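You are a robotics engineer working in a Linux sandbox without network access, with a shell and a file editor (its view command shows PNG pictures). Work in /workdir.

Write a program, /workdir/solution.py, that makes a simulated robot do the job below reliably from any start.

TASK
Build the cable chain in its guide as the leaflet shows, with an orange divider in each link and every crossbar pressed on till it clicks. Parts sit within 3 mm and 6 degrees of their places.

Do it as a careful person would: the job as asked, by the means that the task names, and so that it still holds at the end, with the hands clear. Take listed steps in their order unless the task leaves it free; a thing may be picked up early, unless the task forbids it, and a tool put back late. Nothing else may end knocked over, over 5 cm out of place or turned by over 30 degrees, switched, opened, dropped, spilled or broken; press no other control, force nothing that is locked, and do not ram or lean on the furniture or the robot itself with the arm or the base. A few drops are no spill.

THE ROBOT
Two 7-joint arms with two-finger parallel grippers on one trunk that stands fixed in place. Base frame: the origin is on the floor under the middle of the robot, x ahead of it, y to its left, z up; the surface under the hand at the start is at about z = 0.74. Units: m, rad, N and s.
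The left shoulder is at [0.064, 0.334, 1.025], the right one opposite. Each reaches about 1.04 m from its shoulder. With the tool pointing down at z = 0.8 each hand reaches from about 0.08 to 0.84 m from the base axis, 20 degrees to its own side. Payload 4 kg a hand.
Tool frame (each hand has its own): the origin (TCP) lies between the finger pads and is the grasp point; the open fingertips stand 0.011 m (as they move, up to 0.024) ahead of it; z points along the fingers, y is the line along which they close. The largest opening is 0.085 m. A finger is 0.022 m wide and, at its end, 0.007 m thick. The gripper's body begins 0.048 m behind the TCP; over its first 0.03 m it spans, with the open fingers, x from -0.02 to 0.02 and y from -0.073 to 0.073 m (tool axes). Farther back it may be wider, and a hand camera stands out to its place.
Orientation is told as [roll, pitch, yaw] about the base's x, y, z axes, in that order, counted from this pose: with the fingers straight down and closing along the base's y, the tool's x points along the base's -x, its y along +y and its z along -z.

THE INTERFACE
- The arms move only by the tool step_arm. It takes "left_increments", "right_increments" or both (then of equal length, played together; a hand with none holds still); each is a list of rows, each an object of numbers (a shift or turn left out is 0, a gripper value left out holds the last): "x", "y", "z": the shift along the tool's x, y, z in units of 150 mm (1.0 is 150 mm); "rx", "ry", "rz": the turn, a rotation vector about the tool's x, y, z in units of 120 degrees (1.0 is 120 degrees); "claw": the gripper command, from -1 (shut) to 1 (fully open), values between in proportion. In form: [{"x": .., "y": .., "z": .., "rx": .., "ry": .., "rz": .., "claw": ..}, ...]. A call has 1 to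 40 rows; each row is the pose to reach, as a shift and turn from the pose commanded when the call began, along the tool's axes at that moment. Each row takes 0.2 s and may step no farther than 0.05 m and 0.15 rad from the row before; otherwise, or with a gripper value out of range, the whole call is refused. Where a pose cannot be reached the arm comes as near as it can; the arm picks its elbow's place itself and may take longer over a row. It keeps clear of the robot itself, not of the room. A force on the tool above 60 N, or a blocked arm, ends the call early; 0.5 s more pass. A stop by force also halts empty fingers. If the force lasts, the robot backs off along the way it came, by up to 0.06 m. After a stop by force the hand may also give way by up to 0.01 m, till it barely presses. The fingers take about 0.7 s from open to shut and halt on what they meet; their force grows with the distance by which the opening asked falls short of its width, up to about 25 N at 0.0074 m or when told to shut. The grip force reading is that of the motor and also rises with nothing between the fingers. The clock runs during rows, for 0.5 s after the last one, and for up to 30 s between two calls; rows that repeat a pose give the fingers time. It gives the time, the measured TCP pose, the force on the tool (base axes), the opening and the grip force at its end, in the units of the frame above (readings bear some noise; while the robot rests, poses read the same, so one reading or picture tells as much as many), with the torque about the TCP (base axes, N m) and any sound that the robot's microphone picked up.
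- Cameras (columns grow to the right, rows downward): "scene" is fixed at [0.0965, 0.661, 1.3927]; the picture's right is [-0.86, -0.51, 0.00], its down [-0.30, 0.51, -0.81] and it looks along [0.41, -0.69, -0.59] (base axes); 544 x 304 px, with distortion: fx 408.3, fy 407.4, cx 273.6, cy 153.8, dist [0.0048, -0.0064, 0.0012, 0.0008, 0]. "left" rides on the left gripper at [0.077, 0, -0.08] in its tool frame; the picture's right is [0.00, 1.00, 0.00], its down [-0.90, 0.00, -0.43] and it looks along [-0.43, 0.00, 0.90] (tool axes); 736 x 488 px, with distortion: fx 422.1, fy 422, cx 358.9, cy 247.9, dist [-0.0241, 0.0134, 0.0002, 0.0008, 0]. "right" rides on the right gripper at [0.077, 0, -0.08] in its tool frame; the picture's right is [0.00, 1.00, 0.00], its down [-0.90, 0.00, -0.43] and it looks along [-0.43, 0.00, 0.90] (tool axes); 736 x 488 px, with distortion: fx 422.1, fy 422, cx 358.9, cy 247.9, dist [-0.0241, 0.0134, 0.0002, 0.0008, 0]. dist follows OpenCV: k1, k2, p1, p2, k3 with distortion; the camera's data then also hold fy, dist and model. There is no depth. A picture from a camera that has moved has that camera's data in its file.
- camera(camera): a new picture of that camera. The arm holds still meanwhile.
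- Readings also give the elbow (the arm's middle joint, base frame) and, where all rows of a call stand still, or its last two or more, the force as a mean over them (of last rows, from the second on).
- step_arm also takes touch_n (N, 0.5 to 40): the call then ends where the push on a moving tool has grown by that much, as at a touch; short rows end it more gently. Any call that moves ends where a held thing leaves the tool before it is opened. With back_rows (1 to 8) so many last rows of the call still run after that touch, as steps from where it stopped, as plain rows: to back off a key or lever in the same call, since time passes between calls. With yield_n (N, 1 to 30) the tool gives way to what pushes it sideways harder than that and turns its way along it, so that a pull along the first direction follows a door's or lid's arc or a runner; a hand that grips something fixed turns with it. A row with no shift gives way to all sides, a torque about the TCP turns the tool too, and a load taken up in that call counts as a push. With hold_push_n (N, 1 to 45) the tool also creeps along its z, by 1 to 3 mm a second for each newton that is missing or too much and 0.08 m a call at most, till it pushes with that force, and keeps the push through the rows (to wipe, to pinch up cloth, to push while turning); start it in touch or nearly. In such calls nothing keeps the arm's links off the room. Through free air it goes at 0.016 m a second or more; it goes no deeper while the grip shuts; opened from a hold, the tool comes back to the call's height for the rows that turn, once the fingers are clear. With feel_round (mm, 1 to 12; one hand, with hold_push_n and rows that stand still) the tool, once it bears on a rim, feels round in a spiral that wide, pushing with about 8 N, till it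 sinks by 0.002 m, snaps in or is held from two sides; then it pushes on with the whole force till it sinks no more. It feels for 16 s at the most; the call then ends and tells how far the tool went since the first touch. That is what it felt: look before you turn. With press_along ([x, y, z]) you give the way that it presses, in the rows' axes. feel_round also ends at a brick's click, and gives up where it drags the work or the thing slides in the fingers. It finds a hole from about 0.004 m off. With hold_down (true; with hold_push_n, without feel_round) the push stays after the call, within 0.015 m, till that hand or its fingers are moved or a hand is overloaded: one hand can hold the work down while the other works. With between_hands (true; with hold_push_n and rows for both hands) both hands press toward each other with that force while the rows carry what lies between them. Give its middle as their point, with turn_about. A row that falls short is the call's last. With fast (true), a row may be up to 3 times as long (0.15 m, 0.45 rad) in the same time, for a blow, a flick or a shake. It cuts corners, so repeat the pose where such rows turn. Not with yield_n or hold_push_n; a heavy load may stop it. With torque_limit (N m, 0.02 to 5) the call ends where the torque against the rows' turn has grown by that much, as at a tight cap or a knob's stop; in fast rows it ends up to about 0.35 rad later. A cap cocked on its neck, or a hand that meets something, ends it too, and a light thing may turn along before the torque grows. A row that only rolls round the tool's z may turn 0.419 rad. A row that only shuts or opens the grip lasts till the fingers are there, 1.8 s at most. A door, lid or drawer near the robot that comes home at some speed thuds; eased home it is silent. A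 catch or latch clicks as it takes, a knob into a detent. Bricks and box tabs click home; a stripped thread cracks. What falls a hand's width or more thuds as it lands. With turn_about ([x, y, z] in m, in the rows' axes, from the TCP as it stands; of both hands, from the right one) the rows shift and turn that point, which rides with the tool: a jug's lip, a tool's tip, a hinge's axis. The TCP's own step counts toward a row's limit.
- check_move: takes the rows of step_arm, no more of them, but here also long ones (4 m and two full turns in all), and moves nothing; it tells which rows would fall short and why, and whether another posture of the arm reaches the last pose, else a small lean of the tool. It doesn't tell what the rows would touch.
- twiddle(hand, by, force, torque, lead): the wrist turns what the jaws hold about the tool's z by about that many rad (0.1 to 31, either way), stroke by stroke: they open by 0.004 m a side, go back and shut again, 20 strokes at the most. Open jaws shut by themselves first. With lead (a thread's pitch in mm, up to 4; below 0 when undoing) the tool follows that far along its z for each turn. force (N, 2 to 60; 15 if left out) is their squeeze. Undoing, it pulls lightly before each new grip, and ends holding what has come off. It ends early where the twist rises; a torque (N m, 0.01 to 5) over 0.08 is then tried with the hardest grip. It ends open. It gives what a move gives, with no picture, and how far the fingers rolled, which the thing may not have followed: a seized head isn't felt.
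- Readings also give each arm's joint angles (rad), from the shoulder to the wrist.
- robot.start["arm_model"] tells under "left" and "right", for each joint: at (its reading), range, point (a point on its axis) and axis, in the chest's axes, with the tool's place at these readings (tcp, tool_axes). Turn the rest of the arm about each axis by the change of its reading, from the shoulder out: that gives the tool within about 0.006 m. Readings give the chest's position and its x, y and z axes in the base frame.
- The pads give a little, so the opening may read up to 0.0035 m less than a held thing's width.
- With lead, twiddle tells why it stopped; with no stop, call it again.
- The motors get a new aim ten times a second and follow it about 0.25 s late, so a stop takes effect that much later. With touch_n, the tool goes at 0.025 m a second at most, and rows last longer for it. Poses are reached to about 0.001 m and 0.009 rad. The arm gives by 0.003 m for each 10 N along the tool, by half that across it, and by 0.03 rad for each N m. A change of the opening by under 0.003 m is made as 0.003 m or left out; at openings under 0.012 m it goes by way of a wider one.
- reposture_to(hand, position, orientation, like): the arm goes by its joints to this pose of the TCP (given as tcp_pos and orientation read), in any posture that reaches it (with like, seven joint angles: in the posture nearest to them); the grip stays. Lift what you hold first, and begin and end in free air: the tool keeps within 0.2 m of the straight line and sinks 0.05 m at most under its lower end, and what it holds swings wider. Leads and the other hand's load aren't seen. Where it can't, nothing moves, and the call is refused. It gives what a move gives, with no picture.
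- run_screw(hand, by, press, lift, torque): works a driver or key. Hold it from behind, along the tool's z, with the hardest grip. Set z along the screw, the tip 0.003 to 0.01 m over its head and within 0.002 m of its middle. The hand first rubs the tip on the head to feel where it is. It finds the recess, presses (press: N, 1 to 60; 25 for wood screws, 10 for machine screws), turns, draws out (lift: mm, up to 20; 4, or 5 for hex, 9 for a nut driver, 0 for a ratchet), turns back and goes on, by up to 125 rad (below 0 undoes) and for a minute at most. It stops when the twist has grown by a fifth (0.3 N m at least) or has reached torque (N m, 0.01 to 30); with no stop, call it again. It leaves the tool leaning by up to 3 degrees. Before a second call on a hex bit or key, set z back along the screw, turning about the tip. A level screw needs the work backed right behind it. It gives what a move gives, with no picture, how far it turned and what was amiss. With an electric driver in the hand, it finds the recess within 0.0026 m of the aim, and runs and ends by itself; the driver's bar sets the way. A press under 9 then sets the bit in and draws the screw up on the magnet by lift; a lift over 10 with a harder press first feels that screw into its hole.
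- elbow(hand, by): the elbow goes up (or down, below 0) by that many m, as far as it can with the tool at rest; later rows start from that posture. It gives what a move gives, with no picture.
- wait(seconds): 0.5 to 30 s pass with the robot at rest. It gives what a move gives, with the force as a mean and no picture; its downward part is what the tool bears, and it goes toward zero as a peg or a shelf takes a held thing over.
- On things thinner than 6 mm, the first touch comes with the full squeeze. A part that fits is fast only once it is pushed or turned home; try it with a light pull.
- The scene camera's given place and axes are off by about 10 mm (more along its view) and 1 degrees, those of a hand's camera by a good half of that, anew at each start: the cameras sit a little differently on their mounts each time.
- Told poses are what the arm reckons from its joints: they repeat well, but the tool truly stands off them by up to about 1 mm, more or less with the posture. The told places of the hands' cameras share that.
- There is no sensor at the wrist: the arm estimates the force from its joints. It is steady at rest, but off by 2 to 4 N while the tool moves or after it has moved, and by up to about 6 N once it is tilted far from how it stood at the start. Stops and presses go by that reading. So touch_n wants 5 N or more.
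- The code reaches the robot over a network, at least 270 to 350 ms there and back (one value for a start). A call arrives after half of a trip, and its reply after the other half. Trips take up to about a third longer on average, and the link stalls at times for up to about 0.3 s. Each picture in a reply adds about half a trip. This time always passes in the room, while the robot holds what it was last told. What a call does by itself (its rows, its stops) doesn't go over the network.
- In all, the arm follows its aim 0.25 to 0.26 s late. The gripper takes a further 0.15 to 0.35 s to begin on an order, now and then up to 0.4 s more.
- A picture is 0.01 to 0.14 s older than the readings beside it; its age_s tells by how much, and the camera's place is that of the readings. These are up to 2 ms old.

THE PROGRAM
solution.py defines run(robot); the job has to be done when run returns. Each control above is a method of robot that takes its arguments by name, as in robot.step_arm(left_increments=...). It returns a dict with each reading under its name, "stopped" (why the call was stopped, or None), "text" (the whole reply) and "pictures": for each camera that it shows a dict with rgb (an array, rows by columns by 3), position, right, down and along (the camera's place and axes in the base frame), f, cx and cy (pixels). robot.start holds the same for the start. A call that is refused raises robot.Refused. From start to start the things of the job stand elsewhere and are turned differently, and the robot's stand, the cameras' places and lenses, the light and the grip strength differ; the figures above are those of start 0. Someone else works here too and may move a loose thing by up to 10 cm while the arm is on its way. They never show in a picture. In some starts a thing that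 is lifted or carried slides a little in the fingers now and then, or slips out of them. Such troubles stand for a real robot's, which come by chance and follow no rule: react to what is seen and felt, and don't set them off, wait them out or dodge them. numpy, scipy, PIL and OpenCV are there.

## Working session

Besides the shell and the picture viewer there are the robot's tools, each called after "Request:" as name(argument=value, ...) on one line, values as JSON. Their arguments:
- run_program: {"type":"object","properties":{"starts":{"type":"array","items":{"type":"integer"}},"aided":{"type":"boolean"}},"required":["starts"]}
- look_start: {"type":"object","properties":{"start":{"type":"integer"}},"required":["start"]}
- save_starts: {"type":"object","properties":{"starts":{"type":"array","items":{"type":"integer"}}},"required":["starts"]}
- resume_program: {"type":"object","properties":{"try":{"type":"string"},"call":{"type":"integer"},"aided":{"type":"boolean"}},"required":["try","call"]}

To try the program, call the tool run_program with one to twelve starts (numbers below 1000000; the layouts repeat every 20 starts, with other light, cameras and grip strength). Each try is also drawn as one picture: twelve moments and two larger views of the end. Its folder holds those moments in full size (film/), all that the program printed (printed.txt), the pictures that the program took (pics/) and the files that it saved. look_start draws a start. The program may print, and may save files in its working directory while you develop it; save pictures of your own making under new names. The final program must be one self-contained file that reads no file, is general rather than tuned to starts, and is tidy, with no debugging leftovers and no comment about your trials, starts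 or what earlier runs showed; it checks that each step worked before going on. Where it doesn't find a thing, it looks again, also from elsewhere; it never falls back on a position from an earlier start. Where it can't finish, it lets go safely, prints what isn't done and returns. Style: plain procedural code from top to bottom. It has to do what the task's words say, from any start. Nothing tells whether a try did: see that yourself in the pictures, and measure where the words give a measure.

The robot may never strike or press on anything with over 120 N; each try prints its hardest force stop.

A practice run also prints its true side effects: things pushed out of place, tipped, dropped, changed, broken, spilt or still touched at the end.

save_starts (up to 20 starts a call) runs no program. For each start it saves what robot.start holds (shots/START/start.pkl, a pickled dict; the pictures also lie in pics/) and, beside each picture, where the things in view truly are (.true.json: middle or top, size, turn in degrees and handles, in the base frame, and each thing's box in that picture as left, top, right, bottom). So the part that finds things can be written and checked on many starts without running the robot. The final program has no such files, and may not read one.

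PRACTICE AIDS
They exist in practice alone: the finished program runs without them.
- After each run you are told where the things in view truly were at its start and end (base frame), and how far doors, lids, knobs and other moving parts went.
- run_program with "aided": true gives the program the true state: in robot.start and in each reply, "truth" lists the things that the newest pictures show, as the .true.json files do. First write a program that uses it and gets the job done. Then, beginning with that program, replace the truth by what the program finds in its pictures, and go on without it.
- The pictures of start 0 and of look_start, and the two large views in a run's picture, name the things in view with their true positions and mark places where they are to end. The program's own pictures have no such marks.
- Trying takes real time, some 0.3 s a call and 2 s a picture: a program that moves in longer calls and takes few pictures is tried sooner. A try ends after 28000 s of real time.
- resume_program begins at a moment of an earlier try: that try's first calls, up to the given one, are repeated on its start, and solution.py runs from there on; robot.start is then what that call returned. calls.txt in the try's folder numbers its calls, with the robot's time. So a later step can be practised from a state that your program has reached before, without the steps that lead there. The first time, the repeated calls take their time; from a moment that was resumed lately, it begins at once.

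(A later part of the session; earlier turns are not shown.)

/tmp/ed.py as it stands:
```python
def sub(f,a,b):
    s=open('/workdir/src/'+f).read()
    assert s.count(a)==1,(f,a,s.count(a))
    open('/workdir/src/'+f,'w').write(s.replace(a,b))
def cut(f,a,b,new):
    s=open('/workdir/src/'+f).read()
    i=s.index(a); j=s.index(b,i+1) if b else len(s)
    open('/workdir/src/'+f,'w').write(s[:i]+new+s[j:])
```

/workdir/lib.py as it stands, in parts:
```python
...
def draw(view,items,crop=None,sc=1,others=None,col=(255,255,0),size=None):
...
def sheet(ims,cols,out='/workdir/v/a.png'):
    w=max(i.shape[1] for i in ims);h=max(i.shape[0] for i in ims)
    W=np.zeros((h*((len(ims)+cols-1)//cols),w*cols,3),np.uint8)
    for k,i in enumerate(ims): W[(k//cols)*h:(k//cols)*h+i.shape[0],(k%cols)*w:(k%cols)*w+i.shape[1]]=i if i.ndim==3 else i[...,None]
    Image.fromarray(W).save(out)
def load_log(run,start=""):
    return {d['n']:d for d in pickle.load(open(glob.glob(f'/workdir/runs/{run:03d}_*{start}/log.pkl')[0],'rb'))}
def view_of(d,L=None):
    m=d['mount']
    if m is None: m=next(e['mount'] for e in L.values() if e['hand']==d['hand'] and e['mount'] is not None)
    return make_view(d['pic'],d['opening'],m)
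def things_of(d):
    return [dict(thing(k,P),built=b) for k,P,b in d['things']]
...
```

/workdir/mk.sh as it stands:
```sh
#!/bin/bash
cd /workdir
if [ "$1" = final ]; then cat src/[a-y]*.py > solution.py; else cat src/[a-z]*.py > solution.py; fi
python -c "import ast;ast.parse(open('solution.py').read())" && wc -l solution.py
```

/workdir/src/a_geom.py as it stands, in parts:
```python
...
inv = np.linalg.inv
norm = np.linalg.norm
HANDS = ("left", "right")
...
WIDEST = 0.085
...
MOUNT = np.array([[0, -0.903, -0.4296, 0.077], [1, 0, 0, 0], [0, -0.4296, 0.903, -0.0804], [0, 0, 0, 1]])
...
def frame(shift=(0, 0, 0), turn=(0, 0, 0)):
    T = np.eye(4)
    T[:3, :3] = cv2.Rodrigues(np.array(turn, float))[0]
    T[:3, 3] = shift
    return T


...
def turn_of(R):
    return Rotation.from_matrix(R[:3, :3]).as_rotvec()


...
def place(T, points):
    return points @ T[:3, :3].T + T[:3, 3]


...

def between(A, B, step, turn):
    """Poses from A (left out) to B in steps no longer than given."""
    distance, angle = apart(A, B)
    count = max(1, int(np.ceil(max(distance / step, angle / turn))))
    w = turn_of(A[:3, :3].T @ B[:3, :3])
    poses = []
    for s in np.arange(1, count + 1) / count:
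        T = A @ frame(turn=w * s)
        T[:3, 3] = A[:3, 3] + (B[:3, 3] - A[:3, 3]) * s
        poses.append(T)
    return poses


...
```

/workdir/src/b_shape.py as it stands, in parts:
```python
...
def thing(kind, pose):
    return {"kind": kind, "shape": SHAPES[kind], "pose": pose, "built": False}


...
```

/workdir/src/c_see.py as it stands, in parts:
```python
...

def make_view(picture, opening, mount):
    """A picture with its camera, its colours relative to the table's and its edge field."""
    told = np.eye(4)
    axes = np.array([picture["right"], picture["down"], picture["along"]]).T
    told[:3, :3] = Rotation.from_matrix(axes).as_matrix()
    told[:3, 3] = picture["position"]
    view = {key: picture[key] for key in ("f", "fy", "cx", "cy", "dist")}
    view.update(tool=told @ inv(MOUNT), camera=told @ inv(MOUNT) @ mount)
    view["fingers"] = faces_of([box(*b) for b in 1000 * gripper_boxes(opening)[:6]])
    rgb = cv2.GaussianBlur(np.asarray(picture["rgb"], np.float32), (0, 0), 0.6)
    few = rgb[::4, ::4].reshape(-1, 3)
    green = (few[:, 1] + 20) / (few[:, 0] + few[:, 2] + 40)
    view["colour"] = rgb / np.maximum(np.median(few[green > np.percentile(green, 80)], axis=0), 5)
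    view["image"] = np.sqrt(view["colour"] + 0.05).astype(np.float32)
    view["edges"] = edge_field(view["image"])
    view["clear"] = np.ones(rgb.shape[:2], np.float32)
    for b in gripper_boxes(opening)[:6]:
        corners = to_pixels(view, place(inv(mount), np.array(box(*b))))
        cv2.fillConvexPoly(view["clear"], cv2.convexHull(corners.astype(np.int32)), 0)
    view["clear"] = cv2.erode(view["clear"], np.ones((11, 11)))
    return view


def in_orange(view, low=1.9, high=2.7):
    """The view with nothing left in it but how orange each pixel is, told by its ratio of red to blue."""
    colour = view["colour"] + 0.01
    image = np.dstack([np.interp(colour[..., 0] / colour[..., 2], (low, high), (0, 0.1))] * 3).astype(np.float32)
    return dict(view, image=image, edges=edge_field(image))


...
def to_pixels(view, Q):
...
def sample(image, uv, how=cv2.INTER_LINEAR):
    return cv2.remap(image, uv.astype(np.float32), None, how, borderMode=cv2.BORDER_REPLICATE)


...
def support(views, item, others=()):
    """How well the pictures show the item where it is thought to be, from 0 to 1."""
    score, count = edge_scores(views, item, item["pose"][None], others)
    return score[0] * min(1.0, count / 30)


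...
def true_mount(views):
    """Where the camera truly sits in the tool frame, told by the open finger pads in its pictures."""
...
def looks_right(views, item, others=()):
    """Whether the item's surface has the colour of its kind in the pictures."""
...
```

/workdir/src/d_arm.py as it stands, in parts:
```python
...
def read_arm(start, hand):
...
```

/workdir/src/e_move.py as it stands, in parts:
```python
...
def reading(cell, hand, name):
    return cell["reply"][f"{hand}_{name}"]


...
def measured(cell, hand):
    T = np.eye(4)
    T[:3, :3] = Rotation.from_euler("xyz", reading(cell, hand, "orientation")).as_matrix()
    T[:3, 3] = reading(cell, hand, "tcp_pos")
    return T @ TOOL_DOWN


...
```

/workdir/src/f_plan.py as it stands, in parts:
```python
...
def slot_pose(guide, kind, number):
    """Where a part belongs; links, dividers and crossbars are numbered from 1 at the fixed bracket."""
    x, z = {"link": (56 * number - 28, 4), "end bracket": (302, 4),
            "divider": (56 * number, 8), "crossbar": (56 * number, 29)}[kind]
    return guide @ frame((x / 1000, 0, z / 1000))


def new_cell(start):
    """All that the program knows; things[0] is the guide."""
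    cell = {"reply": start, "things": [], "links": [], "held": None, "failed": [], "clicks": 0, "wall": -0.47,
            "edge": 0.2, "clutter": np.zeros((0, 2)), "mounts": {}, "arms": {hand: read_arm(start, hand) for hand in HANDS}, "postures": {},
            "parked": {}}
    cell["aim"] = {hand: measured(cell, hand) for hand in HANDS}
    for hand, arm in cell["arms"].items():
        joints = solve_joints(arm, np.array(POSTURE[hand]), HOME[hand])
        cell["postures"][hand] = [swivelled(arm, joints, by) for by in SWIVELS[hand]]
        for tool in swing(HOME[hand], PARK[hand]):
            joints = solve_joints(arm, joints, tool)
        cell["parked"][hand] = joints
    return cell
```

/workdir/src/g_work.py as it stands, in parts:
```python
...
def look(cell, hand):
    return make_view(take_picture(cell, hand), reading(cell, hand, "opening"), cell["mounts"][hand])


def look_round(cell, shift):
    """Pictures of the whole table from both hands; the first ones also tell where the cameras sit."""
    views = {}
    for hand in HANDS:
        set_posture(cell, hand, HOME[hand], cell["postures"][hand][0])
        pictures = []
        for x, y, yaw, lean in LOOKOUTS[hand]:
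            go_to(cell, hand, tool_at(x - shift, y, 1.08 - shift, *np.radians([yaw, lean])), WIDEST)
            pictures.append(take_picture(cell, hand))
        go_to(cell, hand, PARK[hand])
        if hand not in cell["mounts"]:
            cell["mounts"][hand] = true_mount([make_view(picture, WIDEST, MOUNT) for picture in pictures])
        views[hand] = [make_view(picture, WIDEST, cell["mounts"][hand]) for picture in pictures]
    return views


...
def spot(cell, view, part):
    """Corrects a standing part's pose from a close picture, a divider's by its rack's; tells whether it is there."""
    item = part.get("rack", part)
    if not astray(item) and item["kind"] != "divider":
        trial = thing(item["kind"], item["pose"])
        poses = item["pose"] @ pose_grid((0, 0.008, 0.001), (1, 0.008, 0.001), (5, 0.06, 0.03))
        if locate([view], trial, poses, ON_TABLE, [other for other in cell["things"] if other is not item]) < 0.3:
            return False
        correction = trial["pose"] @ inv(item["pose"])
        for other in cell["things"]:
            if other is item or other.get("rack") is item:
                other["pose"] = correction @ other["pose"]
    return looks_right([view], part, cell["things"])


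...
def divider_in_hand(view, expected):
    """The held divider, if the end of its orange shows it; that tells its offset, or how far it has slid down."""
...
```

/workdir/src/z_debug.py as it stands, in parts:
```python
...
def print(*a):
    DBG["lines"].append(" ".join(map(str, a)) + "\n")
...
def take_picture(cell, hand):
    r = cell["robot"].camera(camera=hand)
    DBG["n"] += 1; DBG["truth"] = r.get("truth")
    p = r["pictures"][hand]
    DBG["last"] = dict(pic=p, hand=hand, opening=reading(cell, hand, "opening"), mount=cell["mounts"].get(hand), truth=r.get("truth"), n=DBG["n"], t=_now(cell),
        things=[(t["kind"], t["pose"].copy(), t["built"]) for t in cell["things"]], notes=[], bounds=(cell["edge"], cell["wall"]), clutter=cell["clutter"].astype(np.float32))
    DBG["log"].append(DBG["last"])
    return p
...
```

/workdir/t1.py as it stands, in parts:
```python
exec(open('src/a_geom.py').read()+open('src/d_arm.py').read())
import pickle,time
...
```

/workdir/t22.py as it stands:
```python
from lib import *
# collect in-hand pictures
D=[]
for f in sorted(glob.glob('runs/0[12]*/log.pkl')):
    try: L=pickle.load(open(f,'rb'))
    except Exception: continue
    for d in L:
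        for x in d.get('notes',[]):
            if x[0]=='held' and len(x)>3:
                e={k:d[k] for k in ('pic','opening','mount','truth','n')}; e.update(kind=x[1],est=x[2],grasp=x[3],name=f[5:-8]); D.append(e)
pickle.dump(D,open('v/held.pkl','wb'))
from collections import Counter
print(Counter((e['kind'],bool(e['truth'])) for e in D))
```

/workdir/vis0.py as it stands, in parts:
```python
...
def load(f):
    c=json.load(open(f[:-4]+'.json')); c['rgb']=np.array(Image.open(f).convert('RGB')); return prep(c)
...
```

```bash
cd /workdir && cat > t29.py <<'EOF'
from lib import *
np.set_printoptions(precision=2)
def six(A,B):
    E=inv(A)@B; return np.r_[E[:3,3]*1000,np.degrees(turn_of(E))]
for s in sorted(glob.glob('shots/*/start.pkl'))[:8]:
    S=pickle.load(open(s,'rb')); out=s[6:-10]
    for h in HANDS:
        v=make_view(S['pictures'][h],0.085,MOUNT); out+=f" {six(measured({'reply':S},h)@MOUNT,v['camera'])}"
    print(out)
np.set_printoptions(precision=8)
print(S['right_tcp_pos'],S['right_orientation'],S['pictures']['right']['position'],S['pictures']['right']['along'])
EOF
python t29.py; cat runs/027_start124/calls.txt | sed -n 10,14p; ls runs/027_start124/pics | head -4; cat runs/027_start124/pics/$(ls runs/027_start124/pics | grep json | sed -n 5p) | head -c 700
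```

```text
0 [ 0.55  0.84 -0.37  0.02  0.03  0.  ] [ 0.24  0.03 -0.16  0.01  0.06 -0.01]
1 [ 0.35  0.22 -0.23 -0.07 -0.03  0.02] [-0.06 -0.04  0.09 -0.02  0.05 -0.01]
10 [ 0.22  0.08 -0.4   0.01 -0.08  0.06] [ 0.14 -1.27 -0.22 -0.01  0.03  0.04]
11 [-0.08  0.08 -0.63 -0.08  0.01  0.  ] [-0.04 -0.46 -0.06 -0.   -0.09  0.05]
12 [ 0.    0.13 -0.27  0.04  0.02 -0.08] [ 0.25 -0.01  0.16  0.04 -0.05 -0.06]
13 [ 0.5   0.35 -0.5  -0.04  0.02 -0.1 ] [ 0.24 -0.06 -0.42  0.07  0.07 -0.04]
14 [ 0.45  0.62 -0.15  0.09 -0.01 -0.  ] [ 0.18  0.04  0.07  0.08 -0.04 -0.08]
15 [-0.45  0.08 -0.63 -0.05 -0.09  0.02] [-0.25  0.08 -0.02  0.   -0.07  0.05]
[0.4477, -0.3081, 1.0905] [0.0, -0.002, 0.002] [ 0.3706 -0.3085  1.1708] [ 0.4314 -0.0003 -0.9022]
10 33.9 s step_arm
11 34.2 s camera
12 38.9 s step_arm
13 41.2 s step_arm
14 41.5 s camera
000_left.json
000_left.png
000_right.json
000_right.png
{"position": [0.5597, 0.1566, 1.1614], "right": [1.0, -0.004, -0.002], "down": [-0.0028, -0.904, 0.4276], "along": [-0.0035, -0.4276, -0.904], "f": 422.1, "cx": 358.9, "cy": 247.9, "fy": 422.0, "dist": [-0.0241, 0.0134, 0.0002, 0.0008, 0], "model": "radial", "age_s": 0.05}
```

```bash
cd /workdir && cat > t28.py <<'EOF'
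from lib import *
np.set_printoptions(precision=2)
def six(A,B):
    E=inv(A)@B; return np.r_[E[:3,3]*1000,np.degrees(turn_of(E))]
for f in sorted(glob.glob('runs/02[67]*/moves.pkl'))[2:8]:
    M=pickle.load(open(f,'rb')); L=pickle.load(open(f.replace('moves','log'),'rb'))
    for hand in HANDS:
        R=[]
        for d in L[:70]:
            if d['hand']==hand:
                m=[e for e in M if e['t']<=d['t']][-1]; p=d['pic']; told=np.eye(4); told[:3,:3]=np.array([p['right'],p['down'],p['along']]).T; told[:3,3]=p['position']
                R.append(six(m[hand][1]@MOUNT,told))
        print(f[5:-10],hand,len(R),np.mean(R,0),np.std(R,0))
    del L
EOF
python t28.py
```

```text
026_start96 left 15 [-0.16  0.17 -0.4  -0.06  0.01 -0.01] [0.29 0.3  0.28 0.05 0.04 0.05]
026_start96 right 40 [ 0.25  0.13  0.05 -0.04 -0.01  0.02] [0.26 0.22 0.21 0.04 0.05 0.05]
026_start97 left 15 [ 0.16  0.21 -0.41 -0.    0.02 -0.02] [0.34 0.18 0.21 0.06 0.06 0.07]
026_start97 right 41 [-0.14  0.1   0.01 -0.07  0.01 -0.01] [0.3  0.2  0.21 0.07 0.05 0.05]
026_start98 left 18 [-0.04  0.26 -0.34 -0.05  0.05 -0.05] [0.32 0.22 0.2  0.04 0.04 0.05]
026_start98 right 37 [ 0.1   0.06  0.06 -0.06  0.01 -0.05] [0.35 0.25 0.24 0.04 0.04 0.06]
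026_start99 left 25 [ 0.12  0.41 -0.48 -0.05  0.03  0.01] [0.29 0.32 0.29 0.06 0.07 0.04]
026_start99 right 45 [-0.11 -0.06 -0.11 -0.02 -0.04  0.01] [0.29 0.38 0.37 0.04 0.06 0.04]
027_start120 left 30 [-0.07  0.21 -0.16 -0.07 -0.02  0.06] [0.3  0.42 0.33 0.05 0.06 0.06]
027_start120 right 40 [-0.11 -0.03  0.08 -0.06 -0.04  0.07] [0.31 0.25 0.23 0.04 0.05 0.06]
027_start124 left 32 [ 0.08  0.31 -0.65 -0.03 -0.03  0.07] [0.35 0.33 0.24 0.06 0.1  0.08]
027_start124 right 38 [ 0.05  0.12  7.3  -0.03 -0.04  0.09] [0.3  0.31 0.25 0.07 0.09 0.05]
```

```bash
cd /workdir && grep -vE "feel|held|spot|seat " runs/027_start124/full.txt | sed -n '18,60p' | cut -c1-150
```

```text
stock ends at 62 missing ['link'] wall -0.533
  #62 anyhow link 11v 0.50 [0.427, -0.146, 0.757] tilt 0 true off [-1.63  0.09  0.  ] tilt 0
  #66 anyhow link 4v 0.36 [0.427, -0.145, 0.757] tilt 0 true off [-1.65  0.58  0.01] tilt 0
== t779 link at [ 0.51 -0.16] right lean -0 build
link 3: the link does not go in
stock ends at 79 missing ['link'] wall -0.533
  #79 anyhow link 11v 0.46 [0.508, -0.157, 0.757] tilt 0 true off [-1.54 -0.92  0.  ] tilt 0
  #79 anyhow link 11v 0.19 [0.881, 0.447, 0.795] tilt 109 true off [227.97 384.62  33.7 ] tilt 0
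  #83 anyhow link 4v 0.35 [0.509, -0.156, 0.757] tilt 0 true off [-1.29 -0.15  0.  ] tilt 0
== t999 link at [ 0.51 -0.16] right lean 0 build
link 3: the link does not go in
stock ends at 96 missing ['link'] wall -0.533
  #96 anyhow link 11v 0.45 [0.506, -0.158, 0.757] tilt 0 true off [-1.67 -0.62  0.01] tilt 0
  #100 anyhow link 4v 0.41 [0.517, -0.125, 0.757] tilt 0 true off [-2.08 -1.08  0.01] tilt 0
== t1216 link at [ 0.49 -0.26] right lean -0 build
link 3: the link does not go in
stock ends at 113 missing ['link'] wall -0.533
  #113 anyhow link 11v 0.50 [0.494, -0.257, 0.757] tilt 0 true off [-1.6  -0.59  0.  ] tilt 0
  #117 anyhow link 4v 0.37 [0.496, -0.257, 0.757] tilt 0 true off [ 0.11 -1.02  0.  ] tilt 0
== t1432 link at [ 0.5  -0.26] right lean 0 build
link 3: the link does not go in
stock ends at 130 missing ['link'] wall -0.533
  #130 anyhow link 11v 0.51 [0.494, -0.258, 0.757] tilt 0 true off [-2.27 -0.43  0.02] tilt 0
  #134 anyhow link 4v 0.37 [0.495, -0.259, 0.757] tilt 0 true off [-1.48 -0.93  0.  ] tilt 0
== t1656 link at [ 0.52 -0.13] right lean -0 build
link 3: the link does not go in
stock ends at 147 missing ['link'] wall -0.533
  #147 anyhow link 11v 0.49 [0.516, -0.125, 0.757] tilt 0 true off [-1.26 -0.69  0.  ] tilt 0
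  #151 anyhow link 4v 0.35 [0.515, -0.124, 0.757] tilt 0 true off [-1.85  0.46  0.01] tilt 0
not found: link
stock ends at 162 missing ['link'] wall -0.533
  #162 anyhow link 11v 0.51 [0.516, -0.125, 0.757] tilt 0 true off [-1.07 -0.94  0.  ] tilt 0
  #166 anyhow link 4v 0.37 [0.516, -0.125, 0.757] tilt 0 true off [-1.23 -0.99  0.01] tilt 0
== t2021 link at [ 0.52 -0.12] right lean 0 build
link 3: the link does not go in
stock ends at 179 missing ['link'] wall -0.533
  #179 anyhow link 11v 0.50 [0.517, -0.127, 0.757] tilt 0 true off [-1.22 -0.47  0.  ] tilt 0
  #183 anyhow link 4v 0.37 [0.517, -0.128, 0.757] tilt 0 true off [-1.04 -0.58  0.  ] tilt 0
== t2242 link at [ 0.43 -0.15] right lean -0 build
link 3: the link does not go in
stock ends at 196 missing ['link'] wall -0.533
  #196 anyhow link 11v 0.49 [0.426, -0.146, 0.757] tilt 0 true off [-1.95  0.02  0.01] tilt 0
  #196 anyhow link 11v 0.27 [0.895, 0.458, 0.793] tilt 109 true off [241.78 395.56  32.08] tilt 0
```

```bash
cd /workdir && python - <<'EOF'
import sys; sys.path.insert(0,'/tmp')
from ed import *
cut('c_see.py','def make_view(','''    view["fingers"] =''','''def told_camera(picture):
    axes = np.array([picture["right"], picture["down"], picture["along"]]).T
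    return frame(picture["position"], turn_of(axes))


def make_view(picture, opening, mount, told_mount=MOUNT):
    """A picture with its tool and true camera pose, its colours relative to the table's and its edge field."""
    view = {key: picture[key] for key in ("f", "fy", "cx", "cy", "dist")}
    view["tool"] = told_camera(picture) @ inv(told_mount)
    view["camera"] = view["tool"] @ mount
''')
sub('a_geom.py','''def between(A, B''','''def mean_pose(poses):
    return frame(np.mean(poses, axis=0)[:3, 3], Rotation.from_matrix(np.array(poses)[:, :3, :3]).mean().as_rotvec())


def between(A, B''')
sub('g_work.py','''reading(cell, hand, "opening"), cell["mounts"][hand])''','''reading(cell, hand, "opening"), cell["mounts"][hand], cell["told"][hand])''')
sub('g_work.py','''        pictures = []
''','''        pictures, told = [], []
''')
sub('g_work.py','''            pictures.append(take_picture(cell, hand))
''','''            pictures.append(take_picture(cell, hand))
            told.append(inv(measured(cell, hand)) @ told_camera(pictures[-1]))
''')
sub('g_work.py','''            cell["mounts"][hand] = true_mount(''','''            cell["told"][hand] = mean_pose(told)
            cell["mounts"][hand] = true_mount(''')
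sub('g_work.py','''[make_view(picture, WIDEST, cell["mounts"][hand]) for picture in pictures]''','''[make_view(picture, WIDEST, cell["mounts"][hand], cell["told"][hand]) for picture in pictures]''')
cut('f_plan.py','''    cell = {"reply": start''','''    cell["aim"] =''','''    cell = {"reply": start, "things": [], "links": [], "held": None, "failed": [], "clicks": 0,
            "wall": -0.47, "edge": 0.2, "clutter": np.zeros((0, 2)), "mounts": {}, "told": {},
            "arms": {hand: read_arm(start, hand) for hand in HANDS}, "postures": {}, "parked": {}}
''')
sub('z_debug.py','''mount=cell["mounts"].get(hand),''','''mount=cell["mounts"].get(hand), told=cell["told"].get(hand),''')
s=open('lib.py').read()
s=s.replace('''    m=d['mount']
    if m is None: m=next(e['mount'] for e in L.values() if e['hand']==d['hand'] and e['mount'] is not None)
    return make_view(d['pic'],d['opening'],m)''','''    e=d if d['mount'] is not None else next(e for e in L.values() if e['hand']==d['hand'] and e['mount'] is not None)
    return make_view(d['pic'],d['opening'],e['mount'],e.get('told',MOUNT))''')
open('lib.py','w').write(s)
EOF
grep -n "" runs/027_start127/full.txt | grep -vE "feel|held \[|seat " | sed -n '/divider at/,/divider 3/p' | cut -c1-170
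```

```text
46:== t360 divider at [ 0.43 -0.37] right lean -7 build
47:  #30 spot True [-0.23  0.2   0.  ] 0.6
49:divider 1: TEST DROP at row 5/15 [ 0.53 -0.2 ]
50:stock ends at 41 missing ['divider'] wall -0.585
51:  #41 anyhow divider 11v 0.88 [0.54, -0.27, 0.742] tilt 90 true off [-0.19  0.58  0.  ] tilt 90
52:  #45 anyhow divider 4v 0.90 [0.54, -0.271, 0.742] tilt 90 true off [-0.44  0.22  0.  ] tilt 90
53:== t493 divider at [ 0.55 -0.27] right lean 30 turn w20 tilt 90>0 lean>-60 to [0.46 0.07]
54:  #46 spot True [ 0.  0. -0.] 0.74
56:   grip 0.0191
57:divider 1: the right arm was stopped: stopped in row 3 (right hand): the held thing left the tool; the commanded pose is now the measured one
58:stock ends at 57 missing ['divider'] wall -0.585
59:  #57 anyhow divider 11v 0.76 [0.549, -0.104, 0.75] tilt 90 true off [-0.11  1.39  0.  ] tilt 90
60:  #61 anyhow divider 4v 0.80 [0.548, -0.105, 0.75] tilt 90 true off [-0.59  0.23  0.  ] tilt 90
61:== t678 divider at [ 0.53 -0.1 ] right lean 30 turn w4 tilt 90>0 lean>-60 to [ 0.46 -0.07]
62:  #62 spot False [ 0.  0. -0.] 0.74
63:divider 1: the divider is no longer where it was
64:stock ends at 73 missing ['divider'] wall -0.585
65:  #73 anyhow divider 11v 0.76 [0.549, -0.104, 0.75] tilt 90 true off [0.03 1.42 0.  ] tilt 90
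66:  #77 anyhow divider 4v 0.81 [0.548, -0.105, 0.75] tilt 90 true off [-0.81  0.32  0.  ] tilt 90
67:== t834 divider at [ 0.53 -0.1 ] right lean 30 turn w4 tilt 90>0 lean>-60 to [ 0.46 -0.07]
68:  #78 spot False [-0.  0.  0.] 0.75
69:divider 1: the divider is no longer where it was
70:stock ends at 89 missing ['divider'] wall -0.585
71:  #89 anyhow divider 11v 0.76 [0.549, -0.104, 0.75] tilt 90 true off [0.03 1.44 0.  ] tilt 90
72:  #93 anyhow divider 4v 0.81 [0.548, -0.105, 0.75] tilt 90 true off [-0.78  0.27  0.  ] tilt 90
73:== t990 divider at [ 0.48 -0.37] right lean -7 build
74:  #94 spot True [-0.25  0.26 -0.04] 0.55
79:  #96 seated 0.72 [-0.95 -0.48  0.77 -0.35  1.76 -0.18]
80:== t1035 divider at [ 0.52 -0.38] right lean 0 build
81:  #97 spot True [0.08 0.13 0.03] 0.66
86:  #99 seated 0.74 [ 1.38 -0.73  1.5  -0.34 -0.76 -0.38]
87:== t1070 divider at [ 0.56 -0.38] right lean 0 build
88:  #100 spot True [-0.23 -0.06 -0.06] 0.62
90:divider 3: TEST DROP at row 5/10 [ 0.56 -0.13]
94:== t1200 divider at [ 0.56 -0.22] right lean -0 build
95:  #116 spot True [-0. -0. -0.] 0.73
100:  #118 seated 0.75 [ 0.55  0.14  1.4   0.01 -0.15 -0.4 ]
101:== t1241 divider at [ 0.6  -0.38] right lean 0 build
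102:  #119 spot True [-0.13  0.23 -0.04] 0.62
107:  #121 seated 0.76 [ 0.69 -0.21  0.9   0.77  0.05 -0.01]
108:== t1276 divider at [ 0.56 -0.11] right lean -45 turn w4 tilt 90>0 lean>45 to [0.46 0.07]
109:  #122 spot True [ 0. -0.  0.] 0.65
111:   grip 0.004
113:stock ends at 133 missing ['divider'] wall -0.585
114:  #133 anyhow divider 11v 0.62 [0.46, 0.073, 0.755] tilt 0 true off [-0.69  2.43  0.  ] tilt 0
115:  #137 anyhow divider 4v 0.74 [0.46, 0.073, 0.755] tilt 0 true off [-0.54  1.69  0.  ] tilt 0
116:== t1442 divider at [0.46 0.07] right lean -0 build
117:  #138 spot True [ 0. -0.  0.] 0.63
119:divider 5: TEST DROP at row 2/12 [ 0.49 -0.07]
120:stock ends at 149 missing ['divider'] wall -0.585
121:  #149 anyhow divider 11v 0.62 [0.46, 0.054, 0.755] tilt 0 true off [-0.31  2.34  0.  ] tilt 0
122:  #153 anyhow divider 4v 0.77 [0.46, 0.054, 0.755] tilt 0 true off [-0.48  2.08  0.  ] tilt 0
123:== t1575 divider at [0.46 0.05] right lean -0 build
124:  #154 spot True [ 0. -0.  0.] 0.53
129:  #156 seated 0.76 [-0.84 -0.1   1.31  0.01  0.28 -0.13]
130:== t1616 crossbar at [ 0.72 -0.31] right lean -8 build
131:  #157 spot True [-0.61 -0.03  0.13] 0.87
137:== t1657 crossbar at [ 0.65 -0.45] right lean 0 build
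138:  #159 spot True [-0.19  0.35  0.15] 0.77
144:== t1700 crossbar at [ 0.53 -0.46] right lean 0 build
145:  #161 spot True [-0.01  0.06 -0.09] 0.79
151:== t1744 crossbar at [ 0.44 -0.5 ] right lean 0 build
152:  #163 spot True [-0.26  0.02  0.07] 0.78
158:== t1785 crossbar at [ 0.58 -0.11] right lean -0 build
159:  #165 spot True [-0.36 -0.78  0.48] 0.72
165:The chain is built.
```

```bash
cd /workdir && python - <<'EOF'
import sys; sys.path.insert(0,'/tmp')
from ed import *
sub('g_work.py','''    return looks_right([view], part, cell["things"])
''','''    return looks_right([view], part, cell["things"]) or support([view], part, cell["things"]) > 0.6
''')
EOF
sed -i 's/^DROP = .*/DROP = {"link": 0.25, "end bracket": 0.7, "crossbar": 0.2}/' src/z_debug.py && ./mk.sh && grep -h "spot False" runs/02*/full.txt
```

```text
1874 solution.py
  #15 spot False [ 0. -0. -0.] 0.03
  #62 spot False [ 0.  0. -0.] 0.74
  #78 spot False [-0.  0.  0.] 0.75
```

Request:
run_program(starts=[124,131,134,135], aided=true)

```text
start 124: the program ran to its end; ended at 1018 s after 408 calls; force stops 0; side effects: none; picture: runs/028_start124/film.png
truly, at the start (base frame, m): chain link middle [0.488, 0.13, 0.757], turned 122.0 degrees; divider middle [0.503, -0.323, 0.763], turned -95.0 degrees; chain link middle [0.512, -0.157, 0.757], turned -78.0 degrees; divider middle [0.544, -0.326, 0.763], turned -95.0 degrees; chain link middle [0.549, -0.033, 0.757], turned -3.0 degrees; divider middle [0.586, -0.33, 0.763], turned -95.0 degrees; chain link middle [0.429, -0.146, 0.757], turned -92.0 degrees; divider middle [0.628, -0.333, 0.763], turned -95.0 degrees; chain link middle [0.496, -0.256, 0.757], turned -178.0 degrees; divider middle [0.67, -0.337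, 0.763], turned -95.0 degrees; end bracket middle [0.689, 0.199, 0.757], turned -4.0 degrees; crossbar middle [0.427, -0.353, 0.747], turned 23.0 degrees; crossbar middle [0.581, -0.209, 0.747], turned -168.0 degrees; crossbar middle [0.532, -0.477, 0.747], turned -157.0 degrees; crossbar middle [0.823, -0.471, 0.747], turned -63.0 degrees; crossbar middle [0.651, -0.425, 0.747], turned 129.0 degrees
truly, at the end (base frame, m): chain link middle [0.653, 0.062, 0.761], turned -90.0 degrees; divider middle [0.653, 0.034, 0.763], turned -90.0 degrees; chain link middle [0.653, -0.105, 0.761], turned -91.0 degrees; chain link middle [0.653, 0.007, 0.761], turned -90.0 degrees; divider middle [0.653, -0.077, 0.763], turned -90.0 degrees; chain link middle [0.653, -0.049, 0.761], turned -90.0 degrees; chain link middle [0.653, -0.161, 0.761], turned -90.0 degrees; crossbar middle [0.653, 0.034, 0.776], turned -90.0 degrees; crossbar middle [0.653, -0.133, 0.776], turned -90.0 degrees; crossbar middle [0.653, -0.077, 0.776], turned 90.0 degrees; oak sample middle [0.508, 0.39, 0.748], turned -4.0 degrees; brown mailer right inner wall middle [0.548, 0.494, 0.741], turned to 0.0 degrees (shut 90.0, open 0.0); brown mailer right front ear middle [0.462, 0.57, 0.741], turned to -0.0 degrees (shut 90.0, open 0.0); brown mailer right wall top middle [0.548, 0.527, 0.741], turned to 0.0 degrees (shut 90.0, open 0.0); brown mailer right outer wall middle [0.548, 0.561, 0.741], turned to -0.0 degrees (shut 90.0, open 0.0); divider rest middle [0.581, -0.33, 0.748], turned -95.0 degrees
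truly, parts that move: brown mailer right inner wall turns from 90 (shut) to 0 (open) degrees: 0 at the start, 0 to 0 on the way, 0 at the end; brown mailer right front ear turns from 90 (shut) to 0 (open) degrees: -0 at the start, -0 to -0 on the way, -0 at the end; brown mailer right wall top turns from 90 (shut) to 0 (open) degrees: 0 at the start, 0 to 0 on the way, 0 at the end; brown mailer right outer wall turns from 90 (shut) to 0 (open) degrees: -0 at the start, -0 to -0 on the way, -0 at the end
crossbar 2: TEST DROP at row 5/14 [ 0.53 -0.17]
The chain is built.

start 131: the program ran to its end; ended at 1644 s after 610 calls; force stops 0; side effects: none; picture: runs/028_start131/film.png
truly, at the start (base frame, m): chain link middle [0.446, 0.136, 0.757], turned 143.0 degrees; divider middle [0.413, -0.333, 0.763], turned -82.0 degrees; chain link middle [0.528, 0.272, 0.757], turned 33.0 degrees; divider middle [0.454, -0.327, 0.763], turned -82.0 degrees; chain link middle [0.452, -0.079, 0.757], turned -73.0 degrees; divider middle [0.496, -0.322, 0.763], turned -82.0 degrees; chain link middle [0.401, -0.19, 0.757], turned 4.0 degrees; divider middle [0.538, -0.316, 0.763], turned -82.0 degrees; chain link middle [0.45, 0.028, 0.757], turned 180.0 degrees; divider middle [0.579, -0.31, 0.763], turned -82.0 degrees; end bracket middle [0.399, 0.268, 0.757], turned -116.0 degrees; crossbar middle [0.38, -0.469, 0.747], turned 157.0 degrees; crossbar middle [0.331, -0.416, 0.747], turned -174.0 degrees; crossbar middle [0.395, -0.256, 0.747], turned 89.0 degrees; crossbar middle [0.673, -0.24, 0.747], turned 26.0 degrees; crossbar middle [0.486, -0.465, 0.747], turned -62.0 degrees
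truly, at the end (base frame, m): chain link middle [0.554, 0.007, 0.761], turned -90.0 degrees; divider middle [0.554, -0.188, 0.763], turned -90.0 degrees; chain link middle [0.553, 0.063, 0.761], turned -90.0 degrees; divider middle [0.554, -0.132, 0.763], turned -89.0 degrees; chain link middle [0.554, -0.105, 0.761], turned -90.0 degrees; divider middle [0.554, -0.076, 0.763], turned -90.0 degrees; chain link middle [0.554, -0.161, 0.761], turned -90.0 degrees; divider middle [0.554, -0.022, 0.763], turned -90.0 degrees; chain link middle [0.554, -0.049, 0.761], turned -90.0 degrees; divider middle [0.553, 0.035, 0.763], turned -91.0 degrees; end bracket middle [0.554, -0.211, 0.761], turned -90.0 degrees; crossbar middle [0.554, -0.189, 0.776], turned -90.0 degrees; crossbar middle [0.554, -0.077, 0.776], turned -90.0 degrees; crossbar middle [0.554, -0.021, 0.776], turned 90.0 degrees; crossbar middle [0.553, 0.035, 0.776], turned 90.0 degrees; crossbar middle [0.554, -0.133, 0.776], turned 90.0 degrees
truly, parts that move: brown mailer right inner wall turns from 90 (shut) to 0 (open) degrees: 0 at the start, 0 to 0 on the way, 0 at the end; brown mailer right wall top turns from 90 (shut) to 0 (open) degrees: 0 at the start, 0 to 0 on the way, 0 at the end
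link 1: TEST DROP at row 2/22 [0.52 0.25]
link 2: TEST DROP at row 21/35 [0.43 0.05]
end bracket 1: TEST DROP at row 2/16 [0.41 0.13]
crossbar 4: TEST DROP at row 5/13 [ 0.46 -0.24]
The chain is built.

start 134: the program ran to its end; ended at 2292 s after 859 calls; force stops 0; side effects: none; picture: runs/028_start134/film.png
truly, at the start (base frame, m): chain link middle [0.644, 0.328, 0.757], turned -36.0 degrees; divider middle [0.519, -0.311, 0.763], turned -75.0 degrees; chain link middle [0.557, 0.081, 0.757], turned 84.0 degrees; divider middle [0.559, -0.301, 0.763], turned -75.0 degrees; chain link middle [0.58, -0.025, 0.757], turned 175.0 degrees; divider middle [0.6, -0.29, 0.763], turned -75.0 degrees; chain link middle [0.55, -0.111, 0.757], turned 3.0 degrees; divider middle [0.641, -0.279, 0.763], turned -75.0 degrees; chain link middle [0.518, -0.191, 0.757], turned 1.0 degrees; divider middle [0.681, -0.269, 0.763], turned -75.0 degrees; end bracket middle [0.774, 0.321, 0.757], turned 74.0 degrees; crossbar middle [0.645, -0.175, 0.747], turned -148.0 degrees; crossbar middle [0.668, -0.376, 0.747], turned 85.0 degrees; crossbar middle [0.729, -0.41, 0.747], turned 167.0 degrees; crossbar middle [0.631, -0.441, 0.747], turned 102.0 degrees; crossbar middle [0.879, -0.409, 0.747], turned 168.0 degrees
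truly, at the end (base frame, m): chain link middle [0.703, 0.112, 0.761], turned -90.0 degrees; chain link middle [0.704, 0.056, 0.761], turned -90.0 degrees; chain link middle [0.704, 0.0, 0.761], turned -90.0 degrees; divider middle [0.704, -0.028, 0.763], turned -90.0 degrees; chain link middle [0.704, -0.056, 0.761], turned -90.0 degrees; chain link middle [0.704, -0.112, 0.761], turned -90.0 degrees; end bracket middle [0.704, -0.162, 0.761], turned -90.0 degrees; crossbar middle [0.703, 0.084, 0.776], turned -90.0 degrees; crossbar middle [0.704, 0.028, 0.776], turned -90.0 degrees; crossbar middle [0.704, -0.084, 0.776], turned -90.0 degrees; crossbar middle [0.704, -0.14, 0.776], turned -90.0 degrees; crossbar middle [0.704, -0.028, 0.776], turned -90.0 degrees; oak sample middle [0.558, 0.44, 0.748], turned -4.0 degrees; divider rest middle [0.594, -0.291, 0.748], turned -75.0 degrees; brown mailer right inner wall middle [0.598, 0.544, 0.741], turned to 0.0 degrees (shut 90.0, open 0.0); walnut sample middle [0.698, 0.44, 0.748], turned 3.0 degrees
truly, parts that move: brown mailer right inner wall turns from 90 (shut) to 0 (open) degrees: 0 at the start, 0 to 0 on the way, 0 at the end; brown mailer right front ear turns from 90 (shut) to 0 (open) degrees: -0 at the start, -0 to -0 on the way, -0 at the end; brown mailer right wall top turns from 90 (shut) to 0 (open) degrees: 0 at the start, 0 to 0 on the way, 0 at the end; brown mailer right back ear turns from 90 (shut) to 0 (open) degrees: 0 at the start, 0 to 0 on the way, 0 at the end; brown mailer right lid wing turns from 90 (shut) to 0 (open) degrees: 0 at the start, 0 to 0 on the way, 0 at the end
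nd bracket 1: the left arm was stopped: stopped in row 6 (left hand): the held thing left the tool; the commanded pose is now the measured one
end bracket 1: TEST DROP at row 26/34 [ 0.55 -0.08]
divider 1: the divider has slipped
divider 1: the divider has slipped
the right arm was stopped: stopped in row 14 (right hand): the held thing left the tool; the commanded pose is now the measured one
divider 3: the right arm was stopped: stopped in row 16 (right hand): the held thing left the tool; the commanded pose is now the measured one
divider 3: the left arm was stopped: stopped in row 6 (left hand): the held thing left the tool; the commanded pose is now the measured one
The chain is built.

start 135: the program ran to its end; ended at 1465 s after 553 calls; force stops 0; side effects: none; picture: runs/028_start135/film.png
truly, at the start (base frame, m): chain link middle [0.43, 0.183, 0.757], turned -157.0 degrees; divider middle [0.451, -0.319, 0.763], turned -91.0 degrees; chain link middle [0.414, 0.081, 0.757], turned -173.0 degrees; divider middle [0.493, -0.319, 0.763], turned -91.0 degrees; chain link middle [0.48, -0.022, 0.757], turned -170.0 degrees; divider middle [0.535, -0.32, 0.763], turned -91.0 degrees; chain link middle [0.479, -0.124, 0.757], turned 6.0 degrees; divider middle [0.577, -0.32, 0.763], turned -91.0 degrees; chain link middle [0.438, -0.225, 0.757], turned -168.0 degrees; divider middle [0.619, -0.321, 0.763], turned -91.0 degrees; end bracket middle [0.494, 0.337, 0.757], turned 46.0 degrees; crossbar middle [0.673, -0.255, 0.747], turned 105.0 degrees; crossbar middle [0.491, -0.42, 0.747], turned -136.0 degrees; crossbar middle [0.604, -0.396, 0.747], turned 104.0 degrees; crossbar middle [0.396, -0.403, 0.747], turned -100.0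 degrees; crossbar middle [0.676, -0.141, 0.747], turned -78.0 degrees
truly, at the end (base frame, m): chain link middle [0.603, 0.112, 0.761], turned -89.0 degrees; divider middle [0.604, 0.084, 0.763], turned -90.0 degrees; chain link middle [0.604, 0.056, 0.761], turned -90.0 degrees; divider middle [0.604, 0.028, 0.763], turned -90.0 degrees; chain link middle [0.604, 0.0, 0.761], turned -90.0 degrees; divider middle [0.604, -0.028, 0.763], turned -90.0 degrees; chain link middle [0.604, -0.056, 0.761], turned -90.0 degrees; divider middle [0.604, -0.083, 0.763], turned -90.0 degrees; chain link middle [0.604, -0.111, 0.761], turned -90.0 degrees; divider middle [0.604, -0.14, 0.763], turned -90.0 degrees; end bracket middle [0.604, -0.161, 0.761], turned -90.0 degrees; crossbar middle [0.604, 0.084, 0.776], turned 90.0 degrees; crossbar middle [0.604, -0.084, 0.776], turned 90.0 degrees; crossbar middle [0.604, 0.028, 0.776], turned 90.0 degrees; crossbar middle [0.604, -0.028, 0.776], turned -90.0 degrees; crossbar middle [0.604, -0.139, 0.776], turned -90.0 degrees
link 2: TEST DROP at row 0/16 [0.42 0.15]
link 3: TEST DROP at row 10/15 [0.51 0.  ]
link 4: the link is not in the fingers
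end bracket 1: TEST DROP at row 15/22 [ 0.5 -0.1]
The chain is built.
```

```bash
cd /workdir; grep -n "" runs/028_start134/full.txt | grep -vE "anyhow.*11v|stock" | sed -n '/divider at/,/crossbar at/p' | cut -c1-150 | head -n 62; grep -A1 "== .* divider" runs/028_start124/full.txt | cut -c1-100
```

```text
86:== t1073 divider at [ 0.68 -0.27] right lean -22 build
87:  #95 spot True [0.65 0.28 0.08] 0.77
88:   feel 8 short 0.4 off [0.37 0.36] F [1.7, -0.6, -0.4]  
89:divider 1: the divider has slipped
90:   feel 7 short 2.9 off [0.37 0.16] F [0.2, -0.3, 3.5]  
92:== t1195 divider at [ 0.68 -0.27] right lean -23 build
93:  #108 spot True [ 0.34 -0.29  0.09] 0.68
94:   feel 8 short -0.3 off [-0.18  0.06] F [0.8, -0.3, 0.2]  
95:divider 1: the divider has slipped
96:the right arm was stopped: stopped in row 14 (right hand): the held thing left the tool; the commanded pose is now the measured one
101:  #124 anyhow divider 4v 0.75 [0.569, 0.084, 0.755] tilt 0 true off [-0.87  0.19  0.  ] tilt 0
102:== t1369 divider at [0.57 0.08] left lean -15 build
103:  #125 spot True [-0.  0.  0.] 0.68
104:   feel 8 short 0.2 off [-0.29 -0.15] F [0.2, 0.3, -0.3]  
105:  #126 held [-0.08 -0.    0.05 -0.    0.43  0.  ] 0.42 0.0041
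106:   seat [ 0.02  0.47  0.16 -0.    0.    0.  ]
107:   feel 8 short 2.3 off [-0.54  0.82] F [0.5, 0.2, -0.1] stop 
108:  #127 seated 0.69 [-0.41  0.45  0.11  0.13  0.2  -0.11]
109:== t1409 divider at [ 0.64 -0.28] right lean -15 build
110:  #128 spot True [0.61 0.28 0.14] 0.74
111:   feel 8 short -0.4 off [0.44 0.36] F [1.2, -0.4, -1.1]  
112:  #129 held [ 0.29 -0.56  0.05  0.   -0.9   0.01] 0.39 0.0041
113:   seat [-0.22  0.17  0.32 -0.    0.    0.  ]
114:   feel 8 short 3.6 off [0.54 0.51] F [2.1, -2.1, 3.8]  
115:  #130 seated 0.76 [ 0.3   0.45  0.6  -0.08  0.1   0.17]
116:== t1454 divider at [ 0.6  -0.29] right lean -15 build
117:  #131 spot True [-0.14  0.73 -0.14] 0.74
118:   feel 8 short -0.6 off [-0.15  0.48] F [1.7, -1.5, -0.8]  
119:divider 3: the right arm was stopped: stopped in row 16 (right hand): the held thing left the tool; the commanded pose is now the measured one
124:  #146 anyhow divider 4v 0.85 [0.639, -0.027, 0.742] tilt 90 true off [-0.13  0.26  0.  ] tilt 90
125:== t1610 divider at [ 0.63 -0.02] left lean -8 move w20 tilt 90>90 lean>-8 to [0.49 0.01]
126:  #147 spot True [-0. -0. -0.] 0.85
127:   feel 8 short -0.3 off [0.33 0.54] F [0.0, 1.0, -0.5]  
128:   grip 0.0192
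129:divider 3: the left arm was stopped: stopped in row 6 (left hand): the held thing left the tool; the commanded pose is now the measured one
134:  #162 anyhow divider 4v 0.87 [0.616, -0.062, 0.742] tilt 90 true off [0.03 0.11 0.  ] tilt 90
135:== t1760 divider at [ 0.63 -0.07] left lean 45 turn w20 tilt 90>0 lean>-45 to [0.5  0.07]
136:  #163 spot True [-0.  0.  0.] 0.59
137:   feel 8 short -0.2 off [-0.67 -0.35] F [0.6, 1.9, -0.7]  
138:   grip 0.0199
139:   feel 7 short 1.9 off [ 0.4  -0.47] F [0.2, 1.7, 2.8]  
144:  #178 anyhow divider 4v 0.76 [0.501, 0.07, 0.755] tilt 0 true off [-0.64  0.17  0.  ] tilt 180
145:== t1928 divider at [0.5  0.07] right lean -15 build
146:  #179 spot True [0. 0. 0.] 0.65
147:   feel 8 short -0.3 off [0.26 0.32] F [2.0, -1.0, -1.5]  
148:  #180 held [ 0.21 -0.59 -0.01  0.   -0.02  0.  ] 0.57 0.0041
149:   seat [-0.08 -0.44  0.21 -0.    0.    0.  ]
150:   feel 8 short 2.4 off [0.08 0.04] F [2.3, -0.8, 3.9]  
151:  #181 seated 0.74 [-0.02  0.34  1.   -0.18  0.3   0.09]
152:== t1970 divider at [ 0.56 -0.3 ] right lean -7 build
153:  #182 spot True [0.32 0.39 0.07] 0.48
154:   feel 8 short -0.0 off [-0.04 -0.18] F [3.0, 0.1, -0.8]  
155:  #183 held [ 0.15 -0.28 -0.04  0.    0.04  0.06] 0.64 0.0041
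156:   seat [ 0.29 -0.3   0.51 -0.    0.    0.  ]
157:   feel 8 short 1.2 off [0.25 0.42] F [1.6, 0.2, 0.6]  
158:  #184 seated 0.78 [ 0.7   0.43  0.92 -0.26 -0.18  0.05]
159:== t2007 divider at [ 0.51 -0.31] right lean -7 build
160:  #185 spot True [-0.05  0.82 -0.  ] 0.75
161:   feel 8 short -0.1 off [0.02 0.02] F [0.2, -1.1, -1.2]  
162:  #186 held [ 0.08  0.08  0.1   0.   -0.54  0.01] 0.79 0.0041
163:   seat [ 0.32 -0.03  0.65 -0.    0.    0.  ]
164:   feel 8 short 1.6 off [0.43 0.  ] F [2.8, 1.1, 0.4]  
== t397 divider at [ 0.5  -0.32] right lean -15 build
  #30 spot True [ 0.03 -1.22  0.01] 0.71
--
== t437 divider at [ 0.54 -0.33] right lean -8 build
  #33 spot True [-0.49  1.27 -0.01] 0.74
--
== t477 divider at [ 0.58 -0.33] right lean 0 build
  #36 spot True [-0.36  1.49 -0.16] 0.72
--
== t514 divider at [ 0.62 -0.33] right lean 0 build
  #39 spot True [-0.03  0.94  0.03] 0.72
--
== t551 divider at [ 0.67 -0.34] right lean 0 build
  #42 spot True [-0.04  1.01 -0.08] 0.72
```

```bash
cd /workdir && cat > t30.py <<'EOF'
from lib import *
L=load_log(28,134); ims=[]
for n in (96,109,126,129):
    d=L[n]; v=view_of(d)
    t=min([t for t in d['truth'] if t['name']=='divider'],key=lambda t:norm(v['tool'][:3,3]-t['centre']))
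    print(n,d['opening'],t,place(inv(v['tool']),np.array(t['centre'])))
    a=np.asarray(d['pic']['rgb'])[::-1,::-1]; c=to_pixels(v,place(inv(v['camera']),np.array(t['centre'])))
    u,w=int(735-c[0]),int(487-c[1]); ims.append(cv2.resize(a[max(w-90,0):w+110,u-70:u+70],None,fx=2.4,fy=2.4,interpolation=cv2.INTER_CUBIC))
sheet(ims,4)
EOF
python t30.py
```

```text
96 0.0041 {'name': 'divider', 'centre': [0.703, 0.083, 0.81], 'size': [0.02, 0.004, 0.029], 'yaw': -90.0, 'tilt': 0, 'foot_top_z': [0.795, 0.825]} [-0.005  0.001  0.023]
109 0.0041 {'name': 'divider', 'centre': [0.703, 0.082, 0.812], 'size': [0.02, 0.004, 0.029], 'yaw': 89.0, 'tilt': 1, 'foot_top_z': [0.797, 0.827]} [-0.004  0.001  0.021]
126 0.0041 {'name': 'divider', 'centre': [0.702, 0.084, 0.81], 'size': [0.02, 0.004, 0.029], 'yaw': 90.0, 'tilt': 0, 'foot_top_z': [0.795, 0.825]} [-0.003 -0.001  0.023]
129 0.0041 {'name': 'divider', 'centre': [0.703, 0.027, 0.809], 'size': [0.02, 0.004, 0.029], 'yaw': -90.0, 'tilt': 0, 'foot_top_z': [0.794, 0.823]} [-0.003  0.001  0.024]
```

View /workdir/v/a.png

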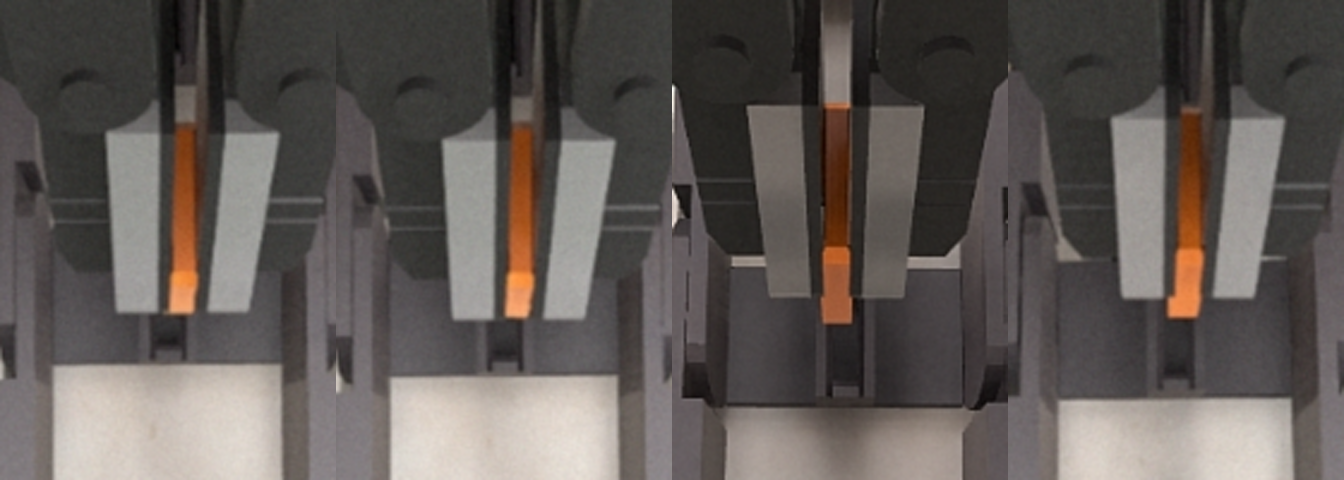

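```bash
cd /workdir && python t22.py && cat > t31.py <<'EOF'
from lib import *
np.set_printoptions(precision=2)
L=load_log(28,134); ims=[]
for n in (96,109,129):
    d=L[n]; v=view_of(d); S=things_of(d)
    exp=slot_pose(S[0]['pose'],'divider',1 if n<120 else 2); 
    t=min([t for t in d['truth'] if t['name']=='divider'],key=lambda t:norm(v['tool'][:3,3]-t['centre']))
    exp=frame(np.array(t['centre'])-(0,0,0.015)-exp[:3,3])@exp
    h=divider_in_hand(v,exp); print(n,h and (support([v],h),support([in_orange(v,1.1,1.5)],h),(inv(exp)@h['pose'])[:3,3]*1000))
    h=h or thing('divider ends',exp)
    uv = to_pixels(v, place(inv(v["camera"]) @ h["pose"], h["shape"]["hull"] * (1, 0, 1))); e=uv[uv[:,1].argmin()]
    c=sample(v['colour'],e+np.array([[(0,k) for k in range(-6,12,2)]]))[0]+0.01; print(c[:,0]/c[:,2])
    ims.append(draw(v,[h],crop=30,size=420))
sheet(ims,3)
EOF
python t31.py
```

```text
Counter({('link', True): 192, ('divider ends', True): 114, ('crossbar', True): 102, ('link', False): 44, ('divider ends', False): 39, ('crossbar', False): 37, ('end bracket', True): 29, ('end bracket', False): 8, ('divider', True): 1})
96 None
[1.08 1.38 1.6  1.82 1.87 1.83 1.82 1.92 2.04]
109 None
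[1.1  1.41 1.7  1.82 1.8  1.8  1.79 1.81 1.91]
129 (np.float64(0.5971922013975186), np.float64(-0.025383216524209964), array([-0.62, -0.21, -0.  ]))
[1.02 1.06 1.24 2.41 2.71 3.08 3.17 3.05 2.88]
```

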